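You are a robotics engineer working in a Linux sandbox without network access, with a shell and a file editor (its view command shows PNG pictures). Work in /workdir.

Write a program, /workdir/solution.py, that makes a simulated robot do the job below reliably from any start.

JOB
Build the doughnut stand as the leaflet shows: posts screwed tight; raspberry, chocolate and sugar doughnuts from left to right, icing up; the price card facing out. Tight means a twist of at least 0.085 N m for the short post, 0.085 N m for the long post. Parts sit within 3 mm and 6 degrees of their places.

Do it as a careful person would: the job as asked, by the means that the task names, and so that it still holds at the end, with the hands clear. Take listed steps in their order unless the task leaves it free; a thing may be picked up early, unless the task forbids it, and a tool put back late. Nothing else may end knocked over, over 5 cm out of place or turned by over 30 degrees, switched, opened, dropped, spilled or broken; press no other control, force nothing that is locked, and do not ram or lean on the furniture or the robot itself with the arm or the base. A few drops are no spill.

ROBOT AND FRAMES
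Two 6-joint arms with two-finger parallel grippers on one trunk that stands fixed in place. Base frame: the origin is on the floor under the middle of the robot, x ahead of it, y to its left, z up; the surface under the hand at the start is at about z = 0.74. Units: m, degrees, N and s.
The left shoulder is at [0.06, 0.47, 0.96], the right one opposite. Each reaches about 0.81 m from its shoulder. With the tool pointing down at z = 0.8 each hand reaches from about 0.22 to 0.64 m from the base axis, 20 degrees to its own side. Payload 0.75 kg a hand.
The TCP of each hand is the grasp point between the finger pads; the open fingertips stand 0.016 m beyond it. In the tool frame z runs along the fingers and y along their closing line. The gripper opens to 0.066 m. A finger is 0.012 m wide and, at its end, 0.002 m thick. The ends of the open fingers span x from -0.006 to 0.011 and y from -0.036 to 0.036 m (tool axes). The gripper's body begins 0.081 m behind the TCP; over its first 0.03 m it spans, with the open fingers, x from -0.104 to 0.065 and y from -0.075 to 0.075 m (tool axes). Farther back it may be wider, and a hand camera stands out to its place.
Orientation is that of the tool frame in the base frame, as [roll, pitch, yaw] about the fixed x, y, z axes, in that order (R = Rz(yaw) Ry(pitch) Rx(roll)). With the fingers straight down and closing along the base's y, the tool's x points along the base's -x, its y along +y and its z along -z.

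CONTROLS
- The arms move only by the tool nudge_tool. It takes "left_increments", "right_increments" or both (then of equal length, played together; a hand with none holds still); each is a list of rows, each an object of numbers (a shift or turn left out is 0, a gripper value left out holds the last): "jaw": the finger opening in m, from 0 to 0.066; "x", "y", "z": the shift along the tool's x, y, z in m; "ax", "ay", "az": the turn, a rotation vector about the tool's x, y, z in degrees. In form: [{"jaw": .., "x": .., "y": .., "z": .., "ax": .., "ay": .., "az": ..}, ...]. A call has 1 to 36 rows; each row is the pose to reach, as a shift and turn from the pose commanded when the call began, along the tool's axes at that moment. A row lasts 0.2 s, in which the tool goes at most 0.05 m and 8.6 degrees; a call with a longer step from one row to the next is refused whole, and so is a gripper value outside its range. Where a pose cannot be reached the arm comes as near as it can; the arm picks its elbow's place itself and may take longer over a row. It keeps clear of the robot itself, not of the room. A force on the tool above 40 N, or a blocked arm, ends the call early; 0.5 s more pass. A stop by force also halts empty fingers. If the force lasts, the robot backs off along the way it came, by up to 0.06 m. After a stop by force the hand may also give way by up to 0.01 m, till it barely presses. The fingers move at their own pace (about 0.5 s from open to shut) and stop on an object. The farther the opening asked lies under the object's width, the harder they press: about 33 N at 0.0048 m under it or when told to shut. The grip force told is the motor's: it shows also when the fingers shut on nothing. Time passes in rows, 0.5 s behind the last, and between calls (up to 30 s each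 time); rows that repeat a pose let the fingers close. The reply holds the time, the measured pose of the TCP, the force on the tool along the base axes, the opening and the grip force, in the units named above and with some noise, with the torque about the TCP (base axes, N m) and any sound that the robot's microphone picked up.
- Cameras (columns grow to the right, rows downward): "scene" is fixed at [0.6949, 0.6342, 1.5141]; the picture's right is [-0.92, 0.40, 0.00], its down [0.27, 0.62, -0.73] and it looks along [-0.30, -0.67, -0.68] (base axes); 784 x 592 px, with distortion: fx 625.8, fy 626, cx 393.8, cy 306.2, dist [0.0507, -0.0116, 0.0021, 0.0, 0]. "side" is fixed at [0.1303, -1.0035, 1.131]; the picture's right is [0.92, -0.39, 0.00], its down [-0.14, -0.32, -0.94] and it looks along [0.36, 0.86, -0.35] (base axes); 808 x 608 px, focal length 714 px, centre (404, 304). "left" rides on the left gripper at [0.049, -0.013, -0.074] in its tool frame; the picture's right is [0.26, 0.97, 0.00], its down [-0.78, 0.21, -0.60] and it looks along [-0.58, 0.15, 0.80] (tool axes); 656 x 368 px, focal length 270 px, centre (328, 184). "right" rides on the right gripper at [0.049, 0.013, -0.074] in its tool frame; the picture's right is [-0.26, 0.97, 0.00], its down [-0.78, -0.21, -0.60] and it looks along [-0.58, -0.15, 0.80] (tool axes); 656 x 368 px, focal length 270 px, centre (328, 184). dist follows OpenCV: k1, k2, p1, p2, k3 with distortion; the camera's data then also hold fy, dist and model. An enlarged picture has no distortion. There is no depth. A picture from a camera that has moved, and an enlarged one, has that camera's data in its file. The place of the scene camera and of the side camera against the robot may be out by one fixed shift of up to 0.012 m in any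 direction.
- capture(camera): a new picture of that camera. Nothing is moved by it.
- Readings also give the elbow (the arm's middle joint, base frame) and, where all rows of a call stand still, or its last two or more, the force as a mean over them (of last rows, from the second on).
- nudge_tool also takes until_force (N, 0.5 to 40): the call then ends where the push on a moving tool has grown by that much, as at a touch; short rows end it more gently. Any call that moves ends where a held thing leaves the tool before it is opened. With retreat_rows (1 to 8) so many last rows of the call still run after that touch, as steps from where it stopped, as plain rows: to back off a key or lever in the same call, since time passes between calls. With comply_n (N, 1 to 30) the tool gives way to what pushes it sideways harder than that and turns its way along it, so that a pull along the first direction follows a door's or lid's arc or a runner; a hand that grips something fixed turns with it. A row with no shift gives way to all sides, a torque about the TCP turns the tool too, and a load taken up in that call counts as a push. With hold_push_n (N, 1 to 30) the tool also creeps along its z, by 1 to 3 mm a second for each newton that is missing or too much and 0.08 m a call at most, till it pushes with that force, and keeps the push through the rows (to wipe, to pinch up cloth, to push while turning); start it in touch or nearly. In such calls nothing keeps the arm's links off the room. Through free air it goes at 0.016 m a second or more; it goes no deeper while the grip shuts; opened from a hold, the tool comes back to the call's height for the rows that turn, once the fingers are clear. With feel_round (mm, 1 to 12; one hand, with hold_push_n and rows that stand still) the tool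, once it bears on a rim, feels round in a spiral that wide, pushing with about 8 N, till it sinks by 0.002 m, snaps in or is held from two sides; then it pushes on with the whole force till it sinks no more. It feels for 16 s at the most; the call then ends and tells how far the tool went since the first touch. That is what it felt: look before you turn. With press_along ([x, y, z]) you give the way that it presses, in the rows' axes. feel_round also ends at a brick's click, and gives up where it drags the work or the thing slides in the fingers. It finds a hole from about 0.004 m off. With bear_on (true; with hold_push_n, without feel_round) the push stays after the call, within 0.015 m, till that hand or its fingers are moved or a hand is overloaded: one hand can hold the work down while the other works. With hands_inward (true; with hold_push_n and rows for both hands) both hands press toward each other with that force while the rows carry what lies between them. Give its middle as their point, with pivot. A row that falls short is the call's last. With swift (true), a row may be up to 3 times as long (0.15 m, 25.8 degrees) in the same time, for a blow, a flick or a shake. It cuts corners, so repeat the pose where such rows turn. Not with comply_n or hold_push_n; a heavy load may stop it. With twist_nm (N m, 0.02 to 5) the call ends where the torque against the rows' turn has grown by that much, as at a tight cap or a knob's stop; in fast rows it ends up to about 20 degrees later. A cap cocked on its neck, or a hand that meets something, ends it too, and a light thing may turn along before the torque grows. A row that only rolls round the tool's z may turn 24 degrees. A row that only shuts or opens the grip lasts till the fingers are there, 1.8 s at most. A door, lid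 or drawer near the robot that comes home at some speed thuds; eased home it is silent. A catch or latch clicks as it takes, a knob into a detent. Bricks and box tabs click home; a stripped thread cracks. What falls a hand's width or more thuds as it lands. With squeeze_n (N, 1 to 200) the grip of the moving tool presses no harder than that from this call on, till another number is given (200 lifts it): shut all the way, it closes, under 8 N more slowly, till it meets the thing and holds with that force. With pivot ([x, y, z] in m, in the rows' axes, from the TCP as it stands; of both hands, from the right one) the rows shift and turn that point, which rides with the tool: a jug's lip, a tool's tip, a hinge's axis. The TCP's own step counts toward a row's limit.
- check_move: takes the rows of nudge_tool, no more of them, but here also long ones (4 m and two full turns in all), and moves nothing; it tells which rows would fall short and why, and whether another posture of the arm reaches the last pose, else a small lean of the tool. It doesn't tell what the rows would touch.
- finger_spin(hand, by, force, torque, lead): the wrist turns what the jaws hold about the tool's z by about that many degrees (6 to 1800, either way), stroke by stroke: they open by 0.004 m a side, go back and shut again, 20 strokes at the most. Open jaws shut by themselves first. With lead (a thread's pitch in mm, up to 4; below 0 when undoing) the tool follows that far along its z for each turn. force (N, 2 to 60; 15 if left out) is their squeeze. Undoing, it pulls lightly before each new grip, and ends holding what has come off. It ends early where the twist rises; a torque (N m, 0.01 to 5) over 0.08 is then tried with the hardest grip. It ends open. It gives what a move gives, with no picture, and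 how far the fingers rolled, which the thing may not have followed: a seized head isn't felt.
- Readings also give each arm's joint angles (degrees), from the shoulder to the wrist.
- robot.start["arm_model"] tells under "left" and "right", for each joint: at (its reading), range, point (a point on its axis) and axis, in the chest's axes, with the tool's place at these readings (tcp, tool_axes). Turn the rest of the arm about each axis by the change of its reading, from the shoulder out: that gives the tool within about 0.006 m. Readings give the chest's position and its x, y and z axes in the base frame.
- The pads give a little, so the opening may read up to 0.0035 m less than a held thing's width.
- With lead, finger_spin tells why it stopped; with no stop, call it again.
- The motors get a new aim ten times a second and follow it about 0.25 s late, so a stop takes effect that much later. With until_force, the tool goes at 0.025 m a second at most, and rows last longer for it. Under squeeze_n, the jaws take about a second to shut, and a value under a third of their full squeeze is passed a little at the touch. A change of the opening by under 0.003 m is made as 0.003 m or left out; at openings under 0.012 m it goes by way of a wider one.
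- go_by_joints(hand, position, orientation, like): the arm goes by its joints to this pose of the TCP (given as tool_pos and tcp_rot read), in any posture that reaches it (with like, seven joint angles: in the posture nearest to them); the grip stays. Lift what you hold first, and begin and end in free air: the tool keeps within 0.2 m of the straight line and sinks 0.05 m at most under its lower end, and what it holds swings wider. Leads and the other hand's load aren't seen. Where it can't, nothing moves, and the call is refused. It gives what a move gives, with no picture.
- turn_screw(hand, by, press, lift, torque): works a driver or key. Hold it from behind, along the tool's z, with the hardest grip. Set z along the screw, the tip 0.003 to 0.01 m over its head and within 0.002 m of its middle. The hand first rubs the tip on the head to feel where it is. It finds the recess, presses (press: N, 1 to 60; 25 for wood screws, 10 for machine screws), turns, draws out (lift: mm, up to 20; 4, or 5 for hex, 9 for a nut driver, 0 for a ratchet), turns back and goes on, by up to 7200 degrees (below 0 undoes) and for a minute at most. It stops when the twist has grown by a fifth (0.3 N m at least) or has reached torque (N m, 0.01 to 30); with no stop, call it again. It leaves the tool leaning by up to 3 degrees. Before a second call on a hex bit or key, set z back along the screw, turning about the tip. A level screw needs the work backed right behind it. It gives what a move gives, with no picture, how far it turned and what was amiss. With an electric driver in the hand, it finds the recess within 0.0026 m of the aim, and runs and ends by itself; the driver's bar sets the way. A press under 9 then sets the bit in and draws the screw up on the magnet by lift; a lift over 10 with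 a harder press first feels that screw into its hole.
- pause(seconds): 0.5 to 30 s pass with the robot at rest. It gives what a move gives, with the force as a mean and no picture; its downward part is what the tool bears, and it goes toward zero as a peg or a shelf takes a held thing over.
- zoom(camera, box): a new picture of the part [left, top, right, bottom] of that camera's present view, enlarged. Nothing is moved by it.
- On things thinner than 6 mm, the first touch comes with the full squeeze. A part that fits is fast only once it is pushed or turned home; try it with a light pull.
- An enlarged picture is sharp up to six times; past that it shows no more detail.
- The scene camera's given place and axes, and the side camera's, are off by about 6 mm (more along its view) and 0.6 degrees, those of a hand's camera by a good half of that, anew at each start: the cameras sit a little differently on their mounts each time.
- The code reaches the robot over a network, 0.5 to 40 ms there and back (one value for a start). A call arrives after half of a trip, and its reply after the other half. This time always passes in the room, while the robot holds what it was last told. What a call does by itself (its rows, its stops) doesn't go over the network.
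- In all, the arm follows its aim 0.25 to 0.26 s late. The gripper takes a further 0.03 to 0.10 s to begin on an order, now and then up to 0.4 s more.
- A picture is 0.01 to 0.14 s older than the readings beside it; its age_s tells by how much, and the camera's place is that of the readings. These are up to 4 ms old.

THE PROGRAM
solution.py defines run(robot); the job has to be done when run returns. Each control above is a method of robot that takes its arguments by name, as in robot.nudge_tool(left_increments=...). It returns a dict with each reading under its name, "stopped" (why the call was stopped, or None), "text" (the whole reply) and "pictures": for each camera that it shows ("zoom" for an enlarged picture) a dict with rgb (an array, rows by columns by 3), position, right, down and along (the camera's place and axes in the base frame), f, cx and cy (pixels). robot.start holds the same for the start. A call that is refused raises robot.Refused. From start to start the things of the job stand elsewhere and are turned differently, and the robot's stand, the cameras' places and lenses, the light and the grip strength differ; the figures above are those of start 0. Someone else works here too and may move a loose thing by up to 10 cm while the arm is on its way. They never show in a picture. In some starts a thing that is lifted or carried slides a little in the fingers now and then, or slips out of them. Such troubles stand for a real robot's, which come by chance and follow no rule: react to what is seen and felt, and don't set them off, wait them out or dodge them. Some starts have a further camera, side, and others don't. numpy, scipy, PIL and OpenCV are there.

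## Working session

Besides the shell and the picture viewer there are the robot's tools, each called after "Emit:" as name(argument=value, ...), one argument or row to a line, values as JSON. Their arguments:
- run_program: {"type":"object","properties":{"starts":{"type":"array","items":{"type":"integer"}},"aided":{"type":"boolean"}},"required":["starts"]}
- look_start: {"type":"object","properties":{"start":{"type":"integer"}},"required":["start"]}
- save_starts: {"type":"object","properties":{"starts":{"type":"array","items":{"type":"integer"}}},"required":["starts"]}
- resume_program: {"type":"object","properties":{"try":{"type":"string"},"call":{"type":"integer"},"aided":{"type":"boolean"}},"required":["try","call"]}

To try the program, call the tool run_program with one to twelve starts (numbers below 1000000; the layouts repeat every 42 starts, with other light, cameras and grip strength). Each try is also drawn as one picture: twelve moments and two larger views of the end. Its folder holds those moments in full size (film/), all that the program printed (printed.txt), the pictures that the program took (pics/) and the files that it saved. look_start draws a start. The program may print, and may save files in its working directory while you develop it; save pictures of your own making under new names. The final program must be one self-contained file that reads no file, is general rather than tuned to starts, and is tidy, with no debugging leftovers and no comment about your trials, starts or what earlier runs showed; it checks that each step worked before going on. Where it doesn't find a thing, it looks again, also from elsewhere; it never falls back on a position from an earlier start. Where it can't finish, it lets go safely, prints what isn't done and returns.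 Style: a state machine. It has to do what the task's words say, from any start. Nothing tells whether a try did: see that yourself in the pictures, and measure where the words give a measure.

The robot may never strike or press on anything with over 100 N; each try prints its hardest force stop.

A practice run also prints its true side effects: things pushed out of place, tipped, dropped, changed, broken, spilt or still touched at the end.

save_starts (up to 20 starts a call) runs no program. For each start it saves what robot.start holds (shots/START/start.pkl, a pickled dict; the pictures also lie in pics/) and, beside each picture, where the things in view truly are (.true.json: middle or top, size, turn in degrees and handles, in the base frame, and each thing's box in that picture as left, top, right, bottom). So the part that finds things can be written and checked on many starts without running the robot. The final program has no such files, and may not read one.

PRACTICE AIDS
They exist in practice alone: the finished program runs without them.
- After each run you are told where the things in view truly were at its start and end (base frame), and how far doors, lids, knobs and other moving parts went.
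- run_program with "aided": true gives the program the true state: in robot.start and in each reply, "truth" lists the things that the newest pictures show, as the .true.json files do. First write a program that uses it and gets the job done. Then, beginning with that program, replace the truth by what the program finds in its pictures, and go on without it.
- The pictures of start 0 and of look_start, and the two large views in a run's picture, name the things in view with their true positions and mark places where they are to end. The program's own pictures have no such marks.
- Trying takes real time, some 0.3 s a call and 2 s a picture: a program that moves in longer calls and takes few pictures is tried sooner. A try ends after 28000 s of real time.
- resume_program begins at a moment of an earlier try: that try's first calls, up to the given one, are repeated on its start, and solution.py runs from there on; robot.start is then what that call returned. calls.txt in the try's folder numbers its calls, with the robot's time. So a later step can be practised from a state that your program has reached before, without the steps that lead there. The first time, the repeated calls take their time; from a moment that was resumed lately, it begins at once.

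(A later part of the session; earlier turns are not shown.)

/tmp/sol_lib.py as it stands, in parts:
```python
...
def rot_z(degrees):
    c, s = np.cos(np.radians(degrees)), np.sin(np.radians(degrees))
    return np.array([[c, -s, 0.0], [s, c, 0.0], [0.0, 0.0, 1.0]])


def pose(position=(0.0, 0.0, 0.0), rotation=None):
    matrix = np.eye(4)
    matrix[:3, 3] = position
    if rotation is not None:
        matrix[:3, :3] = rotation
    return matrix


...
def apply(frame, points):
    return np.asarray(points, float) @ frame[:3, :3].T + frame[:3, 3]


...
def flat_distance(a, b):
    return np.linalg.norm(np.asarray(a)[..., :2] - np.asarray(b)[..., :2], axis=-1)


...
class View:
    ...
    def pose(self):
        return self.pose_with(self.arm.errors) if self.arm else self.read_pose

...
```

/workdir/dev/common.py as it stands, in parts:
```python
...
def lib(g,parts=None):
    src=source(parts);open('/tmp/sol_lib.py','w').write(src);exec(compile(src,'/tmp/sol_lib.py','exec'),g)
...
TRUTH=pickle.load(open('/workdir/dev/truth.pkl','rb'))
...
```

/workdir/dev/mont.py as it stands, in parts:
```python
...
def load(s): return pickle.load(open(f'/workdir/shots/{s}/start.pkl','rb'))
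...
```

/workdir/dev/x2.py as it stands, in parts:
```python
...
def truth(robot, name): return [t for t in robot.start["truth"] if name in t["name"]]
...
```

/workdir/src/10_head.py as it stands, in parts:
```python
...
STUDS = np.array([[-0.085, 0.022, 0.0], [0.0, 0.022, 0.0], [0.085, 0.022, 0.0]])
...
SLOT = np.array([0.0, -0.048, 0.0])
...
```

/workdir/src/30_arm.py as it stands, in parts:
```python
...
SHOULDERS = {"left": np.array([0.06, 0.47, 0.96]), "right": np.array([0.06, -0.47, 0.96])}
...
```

```bash
cd /workdir && cat dev/x3.py dev/x7.py dev/t13.py
```

```text
RING_SHAPE = lathe([(RING_RADIUS - 0.0095 + 0.0095 * np.cos(a), 0.0105 + 0.0105 * np.sin(a)) for a in np.radians(np.arange(-90, 91, 15))])
def rate_ring(v):
    g = np.maximum(v.table, v.tray); return 1 - g, g
def zoom_on(a, v, pts, pad=1.3):
    return a.close_up(pts)


def pick_ring(a, centre, z, tilt, obs, sq=3):
    D = pose((*centre[:2], z)); rot = tool_rotation(heading(D[:3, 3] - a.shoulder), tilt); off = 0.0105 * UP - rot @ np.array([0.0015, 0, 0.009])
    a.grip(WIDE_OPEN)
    travel(a, a.joints_for(pose(D[:3, 3] + off - 0.06 * rot[:, 2], rot)), obs)
    D2, s = fit_shape([a.look()], RING_SHAPE, D, (0.02, 0.02, 0.001, 1, 1, .01), rate_ring, (0.012, 0.004, 0.002))
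    print("ring", mm(inverse(D) @ D2), s); D = D2
    G = pose(D[:3, 3] + off, rot)
    a.line(shifted(G, -0.03 * rot[:, 2])); a.line(shifted(G, -0.008 * rot[:, 2]), 0.03); a.line(G, 0.01); print(a.settle(G, level=0.001), mm(inverse(G) @ a.tool))
    a.grip(0.0, sq, rows=3); state(a, "grip"); a.grip(0.0, sq, rows=6); state(a, "grip"); held = inverse(a.tool) @ D
    a.line(shifted(a.tool, 0.06 * UP)); state(a, "lifted")
    h2, s = fit_shape([a.look()], RING_SHAPE, held, (0.004, 0.004, 0.003, 4, 4, .01), rate_ring, (0.004, 0.002, 0.0015), frame=lambda v: a.mount())
    print("held", mm(inverse(held) @ h2), s); a.load = apply(h2, RING_SHAPE[::8])
    return h2


def do_card(robot, L, stand, centre, yaw, obs, test=False):
    TAG[0] = "card"
    C = pose((*centre, 0.752), rot_z(yaw)); S = block((-0.03, -0.0015, 0), (0.03, 0.0015, 0.046)); views = []
    for az, tilt in ((yaw + 90, 20), (yaw + 40, 10), (yaw, 0)):
        q = L.joints_for(tool_seeing(L, C[:3, 3] + 0.03 * UP, 0.17, tool_rotation(az, tilt)))
        if q is not None:
            travel(L, q, obs); views.append(L.look()); zoom_on(L, views[-1], apply(C, S), 2)
    C2, s = fit_shape(views, S, C, (0.01, 0.01, 0.002, 4, 1, 5), rate_card, (0.008, 0.004, 0.002, 0.001), keep=lambda p: p[:, 2] > 0.012); print("card", mm(inverse(C) @ C2), s); C = C2
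    rot = tool_rotation(heading(C[:3, 0])); G = pose(apply(C, (0, 0, 0.046)), rot) @ pose((-0.0015, 0, 0))
    L.grip(0.025); L.line(shifted(G, 0.03 * UP)); L.line(G, 0.02); L.settle(G); L.grip(0.0, 200, rows=6); state(L, "card"); held = inverse(L.tool) @ C
    L.line(shifted(L.tool, 0.02 * UP), 0.02); L.line(shifted(L.tool, 0.04 * UP)); v = L.look(); zoom_on(L, v, apply(L.tool @ held, S))
    h2, s = fit_shape([v], S, held, (0.003, 0.001, 0.002, 1, 4, 1), rate_card, (0.003, 0.002, 0.001), frame=lambda v: L.mount()); print("held", mm(held), mm(inverse(held) @ h2), s)
    held[1, 3] = 0
    rot = tool_rotation(heading(stand.pose[:3, 0])); P = stand.place(SLOT)
    goal = lambda P, h: pose(P + h * UP - rot @ held[:3, 3], rot)
    travel(L, L.joints_for(goal(P, 0.035)), obs); v = L.look(); B = track(L, stand, v); P = apply(B, SLOT); rot = tool_rotation(heading(B[:3, 0])); zoom_on(L, v, apply(L.tool @ held, S))
    L.line(goal(P, 0.02), 0.02); L.line(goal(P, 0.012), 0.01); L.settle(goal(P, 0.012), level=0.0005)
    if test: probe(robot, L, goal(P, 0.010), ((0, 0), (0, 1), (0, -1.5), (0, 2), (1, 0), (-1.5, 0), (2.2, 0), (-3, 0)), (1.5, 2))
    for h in (0.008, 0.005, 0.002, -0.001, -0.004):
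        L.line(goal(P, h), 0.01, learn=False); print(h, mm(inverse(goal(P, h)) @ L.tool)[:3], L.reply["left_force"])
    L.line(L.tool, learn=False); L.grip(0.02); L.line(shifted(L.tool, 0.05 * UP)); L.look()


def do_ring(robot, L, R, stand, c, z, tilt, spot, k, n, obs, length=0.085):
    park(L, obs)
    TAG[0] = "ring"
    held = pick_ring(R, c, z, tilt, obs)
    rot = tool_rotation(heading(spot - R.shoulder), tilt); G = pose(spot - rot @ held[:3, 3], rot)
    travel(R, R.joints_for(shifted(G, 0.04 * UP)), obs); R.look(); R.line(shifted(G, 0.008 * UP), 0.03); R.line(shifted(G, 0.001 * UP), 0.01); print(mm(inverse(G) @ R.tool)); state(R, "down")
    R.grip(WIDE_OPEN, 3, rows=3); state(R, "open"); R.load = None; R.line(shifted(R.tool, -0.06 * rot[:, 2])); R.look(); park(R, obs)
    held = pick_ring(L, spot, TABLE, 0, obs)
    P = stand.place(STUDS[k]); rot = row_rotation(L, stand, P)
    goal = lambda P, h: pose(P + h * UP - rot @ held[:3, 3], rot)
    travel(L, L.joints_for(goal(P, length + 0.03)), obs); v = L.look(); P = apply(track(L, stand, v), STUDS[k])
    L.line(goal(P, length + 0.013), 0.02); L.settle(goal(P, length + 0.013)); L.look()
    for h in np.linspace(length, 0.010 + 0.021 * n, 5):
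        L.line(goal(P, h), 0.025, learn=False); print(h, mm(inverse(goal(P, h)) @ L.tool)[:3], L.reply["left_force"], L.opening)
    L.look(); L.grip(WIDE_OPEN, 3); L.load = None; L.line(goal(P, length + 0.035)); L.look()


def wood_shape(L):
    return lathe([(POST_RADIUS, 0.007), (POST_RADIUS, L - 0.007)] + [(POST_RADIUS * np.cos(a), L - 0.007 + 0.007 * np.sin(a)) for a in np.radians([20, 40, 60, 80])], 32)
def rate_wood(v):
    w = v.warm * (1 - v.brass) * ramp(v.light, 0.25, 0.4); return w, np.ones_like(w)
def lower(a, E, depth):
    a.line(shifted(E, 0.008 * UP), 0.03); a.line(shifted(E, 0.002 * UP), 0.01); a.settle(shifted(E, 0.002 * UP), level=0.0005); out = []
    for h in np.arange(0.0005, depth, 0.0015):
        a.line(shifted(E, -h * UP), 0.01, learn=False); out.append((a.tool[:3, 3] - E[:3, 3]) * 1e3)
        if a.tool[2, 3] - E[2, 3] + h > 0.0035: break
    print("lower", " ".join("(%.1f %.1f|%.1f)" % tuple(o) for o in out))


def do_post2(robot, L, stand, centre, length, k, obs, tilt, torque):
    TAG[0] = "post"
    S = wood_shape(length)
    D = pose((*centre[:2], 0.748)); rot = tool_rotation(heading(D[:3, 3] - L.shoulder), tilt); top = D[:3, 3] + (length - 0.008) * UP
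    L.grip(WIDE_OPEN)
    travel(L, L.joints_for(pose(top + 0.05 * UP + 0.05 * rot[:, 1] - 0.02 * rot[:, 2], rot)), obs); v1 = L.look()
    travel(L, L.joints_for(pose(top - 0.045 * rot[:, 2], rot)), obs); v2 = L.look(); zoom_on(L, v2, apply(D, S), 2)
    D2, s = fit_shape([v1, v2], S, D, (0.01, 0.01, 0.003, 3, 3, .01), rate_wood, (0.006, 0.003, 0.0015), keep=lambda p: p[:, 2] > 0.03)
    print("post", mm(inverse(D) @ D2), s); D = D2
    G = pose(apply(D, (0, 0, length - 0.012)), rot) @ pose((-0.0015, 0, -0.008))
    L.grip(0.04)
    L.line(shifted(G, -0.01 * rot[:, 2]), 0.03); L.line(G, 0.01); print(L.settle(G), mm(inverse(G) @ L.tool))
    L.grip(0.0, 200, rows=6); state(L, "grip"); held = inverse(L.tool) @ D
    L.line(shifted(L.tool, 0.035 * UP), 0.03); L.line(shifted(L.tool, 0.03 * UP) @ pose((0, 0, -0.02))); L.load = apply(held, S[::8])
    P = stand.place(STUDS[k]); rot = tool_rotation(heading(P - L.shoulder), tilt)
    goal = lambda P, h: pose(P + h * UP - rot @ held[:3, 3], rot)
    travel(L, L.joints_for(goal(P, 0.04)), obs)
    v = L.look(); P = apply(track(L, stand, v), STUDS[k]); z = zoom_on(L, v, apply(L.tool @ held, S))
    for w in (v, z):
        h2, s = fit_shape([w], S, held, (0.004, 0.004, 0.002, 4, 4, .01), rate_wood, (0.004, 0.0015, 0.001), frame=lambda v: L.mount())
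        print("held", held[:3, 3] * 1e3, h2[:3, 3] * 1e3, rot @ h2[:3, 2], s)
    held = h2; note(what="held", held=held)
    lower(L, goal(P, STUD_HEIGHT), 0.0085); L.look(); spy(robot, P + 0.04 * UP)
    L.line(L.tool, learn=False); L.load = None
    L.grip(0.04); L.look(); L.line(L.tool @ pose((0, 0, -0.04)))
    T = pose(P + (0.012 + length - 0.008) * UP, tool_rotation(heading(P - L.shoulder)))
    L.line(shifted(T, 0.04 * UP)); v1 = L.look()
    L.line(shifted(T, 0.04 * UP) @ pose(rotation=rot_z(70))); v2 = L.look()
    D = pose(P + 0.012 * UP)
    D2, s = fit_shape([v1, v2], S, D, (0.002, 0.002, 0.003, 8, 8, .01), rate_wood, (0.01, 0.005, 0.003, 0.0015)); print("loose", mm(inverse(D) @ D2), s)
    L.line(shifted(T, 0.03 * UP)); L.line(T, 0.02); L.settle(T); L.grip(0.0, 15, rows=6); state(L, "regrip")
    for i in range(6):
        r = robot.finger_spin(hand="left", by=720, lead=1.0, torque=torque, force=20); L.take_reading(r); L.command = None
        print({k: v for k, v in r.items() if not k.startswith(("left", "right", "chest", "text", "pict", "truth"))}, mm(inverse(T) @ L.tool))
        v = L.look(); D2, s = fit_shape([v], S, D, (0.002, 0.002, 0.003, 2, 2, .01), rate_wood, (0.005, 0.003, 0.0015)); print("  foot", mm(inverse(pose(P)) @ D2), s)
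        if r["stopped"]: break
    r = robot.finger_spin(hand="left", by=90, lead=1.0, torque=torque, force=20); L.take_reading(r); L.command = None
    print({k: v for k, v in r.items() if not k.startswith(("left", "right", "chest", "text", "pict", "truth"))}, mm(inverse(T) @ L.tool))
    L.grip(WIDE_OPEN); L.line(shifted(L.tool, 0.04 * UP)); L.look(); spy(robot, P + 0.04 * UP)


def drag(L, stand, k, shift, obs):
    P = stand.place(STUDS[k]); rot = tool_rotation(heading(P - L.shoulder)); G = pose(P + 0.019 * UP, rot)
    L.grip(0.03); travel(L, L.joints_for(shifted(G, 0.04 * UP)), obs); L.line(G, 0.02); L.settle(G); L.grip(0.0, 200, rows=6); state(L, "stud")
    end = shifted(G, np.r_[shift, 0]); L.line(end, 0.04, learn=False); print("drag", (L.tool[:3, 3] - end[:3, 3]) * 1e3, mm(inverse(end) @ L.tool)[3:], L.reply["left_force"])
    L.line(L.tool, learn=False); L.grip(0.03); L.line(shifted(L.tool, 0.08 * UP)); L.look()


def body(robot):
    L, R, stand = prepare(robot, survey=False)
    obs = [prism((0.665, 0.334), 0.86, (0.085, 0.03), yaw=-124), prism((0.398, 0.327), 0.80, radius=0.04), prism(stand.pose[:3, 3], 0.786, SLAB[:2] / 2, yaw=heading(stand.pose[:3, 0]))]
    def attempt(f, *a, **k):
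        try: f(*a, **k)
        except Setback as e: print("SETBACK", e); L.load = R.load = None
    attempt(do_disc, robot, L, stand, (0.496, 0.269), 1, obs)
    attempt(do_post2, robot, L, stand, (0.665, 0.334), 0.085, 1, obs, 20, 0.3)
    obs.append(prism(stand.place(STUDS[1]), 0.865, radius=0.008))
    spot = np.array([0.27, -0.02, TABLE])
    for n, c in enumerate(((0.407, -0.163), (0.421, -0.247))):
        attempt(do_ring, robot, L, R, stand, c, TRAY, 20, spot, 1, n, obs)
    attempt(do_card, robot, L, stand, (0.398, 0.327), -99, obs, test=True)
    attempt(drag, L, stand, 2, (0.0, 0.13), obs)


run = dev_main(body)
from common import *
import time
lib(globals())
def get(n,name):return [t for t in TRUTH[n] if name in t['name']]
def bench_of(n):
    r=Run(f'/workdir/runs/020_start{n}',globals());vs=[r.view(i) for i in r.tagged('survey')+r.tagged('cal')];A=Atlas(vs)
    b=Bench(r.arms);st=r.notes[-1];b.stand.pose=st['pose'];b.stand.veins=st['veins'];b.read(A);return r,A,b
if __name__=='__main__':
  out={}
  for n in (18,23,1,13,2,12,19,28):
    t0=time.time();r,A,b=bench_of(n);p=get(n,'post')[0];c=get(n,'card')[0]
    o=f"{n} rack {np.round((b.rack[:2,3]-p['centre'][:2])*1e3)} {wrap(heading(b.rack[:3,0])-p['yaw']):.0f} {np.array([A.seen_through(apply(b.rack,(x,0,.103))) for x in RACK_HOLES]).round(1)} holder {np.round((b.holder[:2,3]-c['centre'][:2])*1e3)} {wrap(heading(b.holder[:3,0])-c['yaw']):.0f}"
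    dz=[]
    for t in b.things:
        if t.is_round:
            u=min(TRUTH[n],key=lambda u:flat_distance(u['centre'],t.place));dz.append(t.place[2]+t.height/2-u['centre'][2])
            if t.kind not in u['name'] or flat_distance(u['centre'],t.place)>0.012:o+=f' BAD {t.kind} {t.place}'
    g=np.stack(np.meshgrid(np.arange(-.18,.18,.002),np.arange(.02,.2,.002)),-1);sc=[]
    for sl in np.arange(0.1,0.6,0.05):
        P=apply(b.leaflet,np.dstack([g[...,1]*sl,g[...,0],g[...,1]]));L=[(v.sample(v.light,v.project(P)),v.sample(v.open,v.project(P))) for v in A.views]
        m=sum(a*w for a,w in L)/(sum(w for a,w in L)+1e-6);sc.append(np.abs(cv2.Laplacian(cv2.GaussianBlur(m,(0,0),1.5),cv2.CV_32F)).mean())
    print(o,len(b.things),'dz',np.round([min(dz)*1e3,max(dz)*1e3]),'tray',b.tray[3:5]*2e3,'lean %.2f'%(0.1+0.05*np.argmax(sc)),'t',round(time.time()-t0))
    out[n]=dict(pose=b.stand.pose,rack=b.rack,holder=b.holder,leaflet=b.leaflet,tray=b.tray,margins=b.margins,racked=b.racked,things=[(t.kind,t.pose) for t in b.things])
  pickle.dump(out,open('benches.pkl','wb'))
  S=[SHOULDERS[h] for h in SHOULDERS]
  print('far',sorted([(round(float(min(flat_distance(t['centre'],s) for s in S)),3),t['name'][-8:],n) for n in TRUTH for t in TRUTH[n] if 'base' not in t['name']])[-8:])
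```

View /workdir/start0/pics/000_scene.png

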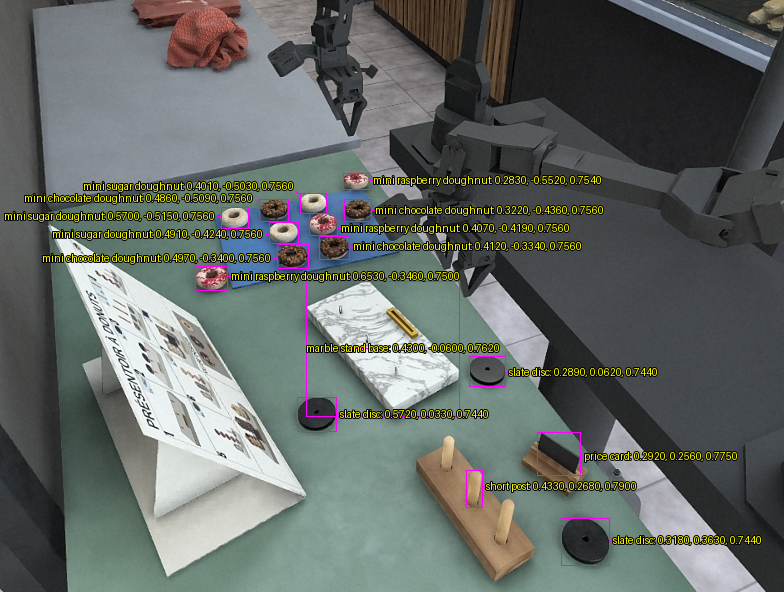

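```bash
cd /workdir && cat dev/x6.py; echo ------; cat dev/x5.py | head -70; cd dev; python3 -c "
from common import *
lib(globals())
for n in sorted(TRUTH):
    b=[t for t in TRUTH[n] if 'base' in t['name']][0];P=pose(b['centre'],rot_z(b['yaw']))
    print(n,np.round(b['centre'][:2],2),round(b['yaw']),np.round(flat_distance(apply(P,np.vstack([STUDS,SLOT])),SHOULDERS['left']),2),end=' | ' if n%2==0 else '\n')
print(set(t['name'] for n in TRUTH for t in TRUTH[n]))
"
```

```text
def body(robot):
    L, R, stand = prepare(robot, ("left",), survey=False)
    obs = [prism((0.49, 0.337), 0.86, (0.085, 0.03), yaw=-73), prism((0.334, 0.344), 0.80, radius=0.04), prism((0.61 + 0.5, 0), 1.05, (0.5, 1), slope=0.3), prism(stand.pose[:3, 3], 0.786, SLAB[:2] / 2, yaw=heading(stand.pose[:3, 0]))]
    D = pose((0.362, 0.461, TABLE)); rot = tool_rotation(heading(D[:3, 3] - L.shoulder))
    for sq in (200, 15, 200, 200, 15, 8, 200, 25):
        L.grip(WIDE_OPEN)
        travel(L, L.joints_for(pose(D[:3, 3] + 0.075 * UP, rot)), obs)
        D, s = fit_shape([L.look()], DISC_SHAPE, pose((*D[:2, 3], TABLE)), (0.02, 0.02, 0.0003, .1, .1, .01), rate_disc, (0.012, 0.004, 0.0015))
        G = pose(D[:3, 3] + 0.018 * UP, rot)
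        L.line(shifted(G, 0.03 * UP)); L.line(shifted(G, 0.008 * UP), 0.03); L.line(G, 0.01); L.settle(G)
        L.grip(0.0, sq, rows=6); held = inverse(L.tool) @ D; o = L.opening
        try:
            L.line(shifted(L.tool, 0.07 * UP))
        except Setback as e:
            print(sq, o, "lost"); continue
        h2, s = fit_shape([L.look()], DISC_SHAPE, held, (0.004, 0.004, 0.003, 4, 4, .01), rate_disc, (0.004, 0.0015, 0.001), frame=lambda v: L.mount())
        print(sq, o, L.opening, "held", held[:3, 3] * 1e3, h2[:3, 3] * 1e3, h2[:3, 2], s)
        L.line(shifted(G, 0.01 * UP)); L.line(G, 0.01)
    L.grip(WIDE_OPEN); L.line(shifted(G, 0.05 * UP))
    do_disc(robot, L, stand, D[:2, 3], 1, obs, test=True)
    do_post(robot, L, stand, (0.49, 0.337), 0.085, 1, obs, loose=True, torque=0.3, test=True)


run = dev_main(body)
------
def body(robot):
    L, R, stand = prepare(robot, survey=False)
    obs = [prism((0.49, 0.337), 0.86, (0.085, 0.03), yaw=-73), prism((0.334, 0.344), 0.80, radius=0.04), prism((0.61 + 0.5, 0), 1.05, (0.5, 1), slope=0.3), prism(stand.pose[:3, 3], 0.786, SLAB[:2] / 2, yaw=heading(stand.pose[:3, 0]))]
    do_disc(robot, L, stand, (0.362, 0.461), 1, obs, test=True)
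    do_post(robot, L, stand, (0.49, 0.337), 0.085, 1, obs, loose=True, torque=0.3, test=True)
    obs.append(prism(stand.place(STUDS[1]), 0.865, radius=0.008))
    spot = np.array([0.30, 0.17, TABLE])
    for n, c in enumerate(((0.38, -0.286), (0.385, -0.371))):
        do_ring(robot, L, R, stand, c, TRAY, 42, spot, 1, n, obs)


run = dev_main(body)
0 [ 0.43 -0.06] -79 [0.58 0.66 0.73 0.63] | 1 [0.5  0.04] 23 [0.57 0.6  0.63 0.66]
2 [ 0.56 -0.07] 82 [0.77 0.71 0.66 0.77] | 3 [ 0.46 -0.06] -5 [0.59 0.65 0.71 0.7 ]
4 [0.4  0.12] -8 [0.41 0.47 0.55 0.52] | 5 [0.43 0.07] -59 [0.46 0.54 0.63 0.53]
6 [0.51 0.08] -98 [0.57 0.61 0.66 0.55] | 7 [ 0.41 -0.  ] -18 [0.51 0.58 0.65 0.62]
8 [ 0.47 -0.05] 1 [0.59 0.64 0.7  0.7 ] | 9 [0.46 0.01] 33 [0.58 0.59 0.61 0.66]
10 [0.48 0.02] 33 [0.58 0.59 0.61 0.66] | 11 [0.51 0.03] 18 [0.57 0.61 0.65 0.67]
12 [0.47 0.03] 93 [0.66 0.59 0.53 0.64] | 13 [0.36 0.07] -75 [0.43 0.51 0.59 0.48]
14 [0.51 0.04] -80 [0.57 0.64 0.7  0.6 ] | 15 [ 0.48 -0.05] 162 [0.75 0.68 0.61 0.64]
16 [ 0.49 -0.03] -160 [0.71 0.68 0.66 0.62] | 17 [0.42 0.04] -81 [0.5  0.57 0.64 0.53]
18 [0.59 0.05] 93 [0.72 0.66 0.6  0.71] | 19 [ 0.5  -0.07] 40 [0.68 0.68 0.68 0.75]
20 [0.5  0.03] -90 [0.58 0.64 0.7  0.59] | 21 [0.41 0.04] 47 [0.56 0.54 0.53 0.61]
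22 [0.4  0.06] -76 [0.47 0.54 0.62 0.51] | 23 [0.52 0.04] 177 [0.72 0.65 0.59 0.61]
24 [0.38 0.05] 116 [0.61 0.53 0.44 0.54] | 25 [0.41 0.04] 143 [0.64 0.56 0.48 0.55]
26 [0.45 0.1 ] -5 [0.46 0.53 0.6  0.57] | 27 [ 0.44 -0.01] 83 [0.66 0.59 0.54 0.65]
28 [0.56 0.06] -7 [0.56 0.63 0.71 0.67] | 29 [0.49 0.1 ] -84 [0.53 0.58 0.65 0.54]
30 [ 0.5  -0.07] -175 [0.76 0.71 0.67 0.65] | 31 [ 0.52 -0.02] -55 [0.6  0.68 0.76 0.67]
{'price card', 'mini sugar doughnut', 'mini chocolate doughnut', 'marble stand base', 'short post', 'mini raspberry doughnut', 'slate disc'}
```

```bash
cd /workdir && ls src runs | head -50 && grep -l "twist_nm" dev/*.py runs/*/solution.py 2>/dev/null; ls runs/019*; grep -n "twist_nm" -B12 -A12 $(grep -l "twist_nm" dev/*.py | head -1) | head -80
```

```text
runs:
003_start0
004_start0
005_start0
005_start5
006_start5
007_start5
008_start21
009_start21
010_start21
011_start21
012_start21
013_start21
014_start4
015_start4
016_start4
017_start4
018_start21
019_start21
020_start1
020_start12
020_start13
020_start18
020_start19
020_start2
020_start23
020_start28

src:
10_head.py
20_geom.py
30_arm.py
35_room.py
40_view.py
45_atlas.py
50_stand.py
55_calib.py
58_things.py
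60_bench.py
runs/017_start4/solution.py
runs/018_start21/solution.py
runs/019_start21/solution.py
calls.txt
film
film.png
pics
printed.txt
solution.py
```

```bash
cd /workdir; grep -n "twist_nm" -B22 -A14 runs/019_start21/solution.py | cut -c1-260 | tail -90; cut -c1-220 runs/019_start21/printed.txt | tail -50
```

```text
1-import numpy as np
2-def run(robot):
3-    r=robot.pause(seconds=0.5)
4-    def show(tag):
5-        c=robot.capture(camera='left')
6-        ts=[t for t in (c.get('truth') or []) if 'post' in t['name']]
7-        t=min(ts,key=lambda t:np.hypot(*(np.array(t['centre'])[:2]-r['left_tool_pos'][:2]))) if ts else None
8-        print(tag,r['left_tool_pos'],r['left_joint angles'][6],r['left_grip_force'],r['left_torque'][2],(r['stopped'] or '')[:18],r.get('sound',''),t and (t['foot_top_z'][0],t['yaw']))
9-    def roll(by,jaw,step=20,**kw):
10-        n=int(np.ceil(abs(by)/step))
11-        return robot.nudge_tool(left_increments=[dict(az=by*(i+1)/n,jaw=jaw) for i in range(n)],**kw)
12-    show('start')
13-    for sq,tw in ((15,.06),(15,.08),(15,.1),(20,.1),(20,.12),(20,.14),(200,.14),(200,.17),(200,.2),(200,.25)):
14-        r=robot.nudge_tool(left_increments=[dict(jaw=0.022)]*2)
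15-        r=roll(r['left_joint angles'][6]+90,0.022)
16-        r=robot.nudge_tool(left_increments=[dict(jaw=0.0)]*6,squeeze_n=sq)
17:        r=roll(36,0.0,1.5,twist_nm=tw);show((sq,tw))
start [0.4516, 0.1137, 0.854] -149.5 28.8 0.11   (0.777, -28.0)
(15, 0.06) [0.4539, 0.1143, 0.8545] -97.2 12.8 -0.05 stopped in row 6 (  (0.777, -33.0)
(15, 0.08) [0.4557, 0.1147, 0.8548] -125.3 12.7 0.1   (0.777, -35.0)
(15, 0.1) [0.458, 0.1158, 0.8541] -125.8 14.4 0.13   (0.777, -35.0)
(20, 0.1) [0.4578, 0.116, 0.854] -125.5 17.0 0.12   (0.777, -36.0)
(20, 0.12) [0.4597, 0.1172, 0.8533] -125.6 16.1 0.13   (0.777, -37.0)
(20, 0.14) [0.4593, 0.1176, 0.8534] -125.7 16.3 0.09   (0.777, -37.0)
(200, 0.14) [0.4602, 0.1177, 0.8534] -125.8 29.2 0.15   (0.777, -38.0)
(200, 0.17) [0.4599, 0.1177, 0.8535] -125.8 28.6 0.1   (0.777, -38.0)
(200, 0.2) [0.4551, 0.1159, 0.8535] -125.2 28.6 0.19   (0.777, -41.0)
(200, 0.25) [0.4545, 0.1153, 0.8533] -125.5 28.7 0.17   (0.777, -42.0)
```

```bash
cd /workdir && cat runs/018_start21/solution.py | tail -32 | cut -c1-260; cut -c1-200 runs/018_start21/printed.txt | tail -40; python3 - <<'E'
import pickle
T=pickle.load(open('dev/truth.pkl','rb'))
seen=set()
for t in T[21]:
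    if t['name'] not in seen: seen.add(t['name']);print(t)
E
```

```text
import numpy as np
def run(robot):
    r=robot.pause(seconds=0.5)
    def show(tag):
        c=robot.capture(camera='left')
        ts=[t for t in (c.get('truth') or []) if 'post' in t['name']]
        t=min(ts,key=lambda t:np.hypot(*(np.array(t['centre'])[:2]-r['left_tool_pos'][:2]))) if ts else None
        print(tag,r['t'],r['left_tool_pos'],r['left_joint angles'][6],r['left_grip_force'],r['left_torque'][2],r['left_force'][2],r['stopped'],r.get('sound',''),t and (t['foot_top_z'][0],t['yaw'],t['tilt']))
    def roll(by,jaw,step=20,**kw):
        n=int(np.ceil(abs(by)/step))
        return robot.nudge_tool(left_increments=[dict(az=by*(i+1)/n,jaw=jaw) for i in range(n)],**kw)
    show('start')
    r=robot.nudge_tool(left_increments=[dict(z=-0.005,jaw=0)]*2);show('eased')
    for k in range(9):
        r=roll(r['left_joint angles'][6]+150,0.0,twist_nm=0.1,squeeze_n=200);show('T')
        if r['stopped']:break
        r=robot.nudge_tool(left_increments=[dict(jaw=0.026)]*2)
        r=roll(r['left_joint angles'][6]-150,0.026);
        r=robot.nudge_tool(left_increments=[dict(jaw=0.0)]*3)
    r=robot.nudge_tool(left_increments=[dict(jaw=0.026)]*2)
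    r=roll(r['left_joint angles'][6]-100,0.026);r=robot.nudge_tool(left_increments=[dict(jaw=0.0)]*3);show('G')
    for k in range(8):
        r=roll(3,0.0);show('+3')
    for k in range(3):
        r=roll(20,0.0,5);show('+20')
    r=robot.nudge_tool(left_increments=[dict(jaw=0.03)]*2);show('end')
start 114.5 [0.4549, 0.1136, 0.8596] 87.7 21.2 -0.09 8.9 None  (0.781, -37.0, 0)
eased 115.5 [0.4548, 0.1137, 0.8597] 87.7 20.8 -0.04 4.6 None  (0.781, -37.0, 0)
T 118.4 [0.4533, 0.1129, 0.8592] -149.3 20.0 0.06 0.9 None  (0.78, 86.0, 0)
T 129.1 [0.4529, 0.1132, 0.8568] -149.1 29.1 0.06 0.8 None  (0.779, 149.0, 0)
T 139.4 [0.4529, 0.1133, 0.8554] -149.2 29.3 0.06 1.1 None  (0.779, -152.0, 0)
T 150.3 [0.4519, 0.1137, 0.8549] -149.7 29.5 0.05 3.9 None  (0.778, -90.0, 0)
T 161.2 [0.4518, 0.1139, 0.8539] -149.2 28.9 0.12 2.6 None  (0.777, -27.0, 0)
T 168.2 [0.4545, 0.1167, 0.8537] 115.1 28.9 -0.07 0.1 stopped in row 3 (left hand): the torque grew by the amount asked; the commanded pose is now the measured one  (0.777, -33.0, 0)
G 171.3 [0.455, 0.1164, 0.8537] 100.3 28.5 0.11 -0.1 None  (0.777, -33.0, 0)
+3 172.1 [0.4551, 0.1163, 0.8537] 97.9 28.8 0.15 -0.1 None  (0.777, -35.0, 0)
+3 172.8 [0.4552, 0.1162, 0.8537] 94.7 28.7 0.22 0.8 None  (0.777, -38.0, 0)
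+3 173.6 [0.4554, 0.1163, 0.8537] 91.7 29.2 0.21 0.4 None  (0.777, -39.0, 0)
+3 174.3 [0.4558, 0.1163, 0.8539] 89.0 28.8 0.16 -0.6 None  (0.777, -39.0, 0)
+3 175.0 [0.4558, 0.1159, 0.8539] 85.5 29.4 0.11 0.4 None  (0.777, -39.0, 0)
+3 175.8 [0.456, 0.1159, 0.8539] 82.8 28.9 0.13 0.8 None  (0.777, -39.0, 0)
+3 176.5 [0.4561, 0.116, 0.854] 79.8 29.2 0.22 0.1 None  (0.777, -39.0, 0)
+3 177.3 [0.4562, 0.116, 0.8541] 77.0 28.9 0.21 0.7 None  (0.777, -40.0, 0)
+20 178.6 [0.4561, 0.1145, 0.854] 56.9 29.4 0.15 -0.1 None  (0.777, -41.0, 0)
+20 179.9 [0.4542, 0.1137, 0.8543] 36.7 29.6 0.14 0.2 None  (0.777, -41.0, 0)
+20 181.3 [0.4539, 0.1135, 0.8542] 16.8 29.0 0.14 0.4 None  (0.777, -41.0, 0)
end 182.8 [0.4536, 0.1139, 0.854] 16.7 0.0 0.0 -0.4 None  (0.777, -41.0, 0)
{'name': 'marble stand base', 'centre': [0.414, 0.036, 0.762], 'size': [0.27, 0.13, 0.045], 'yaw': 47.0, 'tilt': 0, 'foot_top_z': [0.74, 0.785], 'box': [72, 0, 340, 197]}
{'name': 'price card', 'centre': [0.334, 0.344, 0.775], 'size': [0.06, 0.003, 0.046], 'yaw': -95.0, 'tilt': 0, 'foot_top_z': [0.752, 0.798], 'box': [484, 86, 546, 119]}
{'name': 'slate disc', 'centre': [0.362, 0.461, 0.744], 'size': [0.058, 0.058, 0.009], 'yaw': -149.0, 'tilt': 0, 'foot_top_z': [0.74, 0.749], 'box': [533, 112, 583, 154]}
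{'name': 'mini raspberry doughnut', 'centre': [0.38, -0.286, 0.756], 'size': [0.056, 0.053, 0.021], 'yaw': 94.0, 'tilt': 0, 'foot_top_z': [0.746, 0.767]}
{'name': 'mini chocolate doughnut', 'centre': [0.279, -0.269, 0.756], 'size': [0.056, 0.053, 0.021], 'yaw': 67.0, 'tilt': 0, 'foot_top_z': [0.746, 0.767]}
{'name': 'mini sugar doughnut', 'centre': [0.385, -0.371, 0.756], 'size': [0.056, 0.053, 0.021], 'yaw': -157.0, 'tilt': 0, 'foot_top_z': [0.746, 0.767]}
{'name': 'short post', 'centre': [0.49, 0.337, 0.79], 'size': [0.014, 0.014, 0.085], 'yaw': -73.0, 'tilt': 0, 'foot_top_z': [0.748, 0.833]}
```

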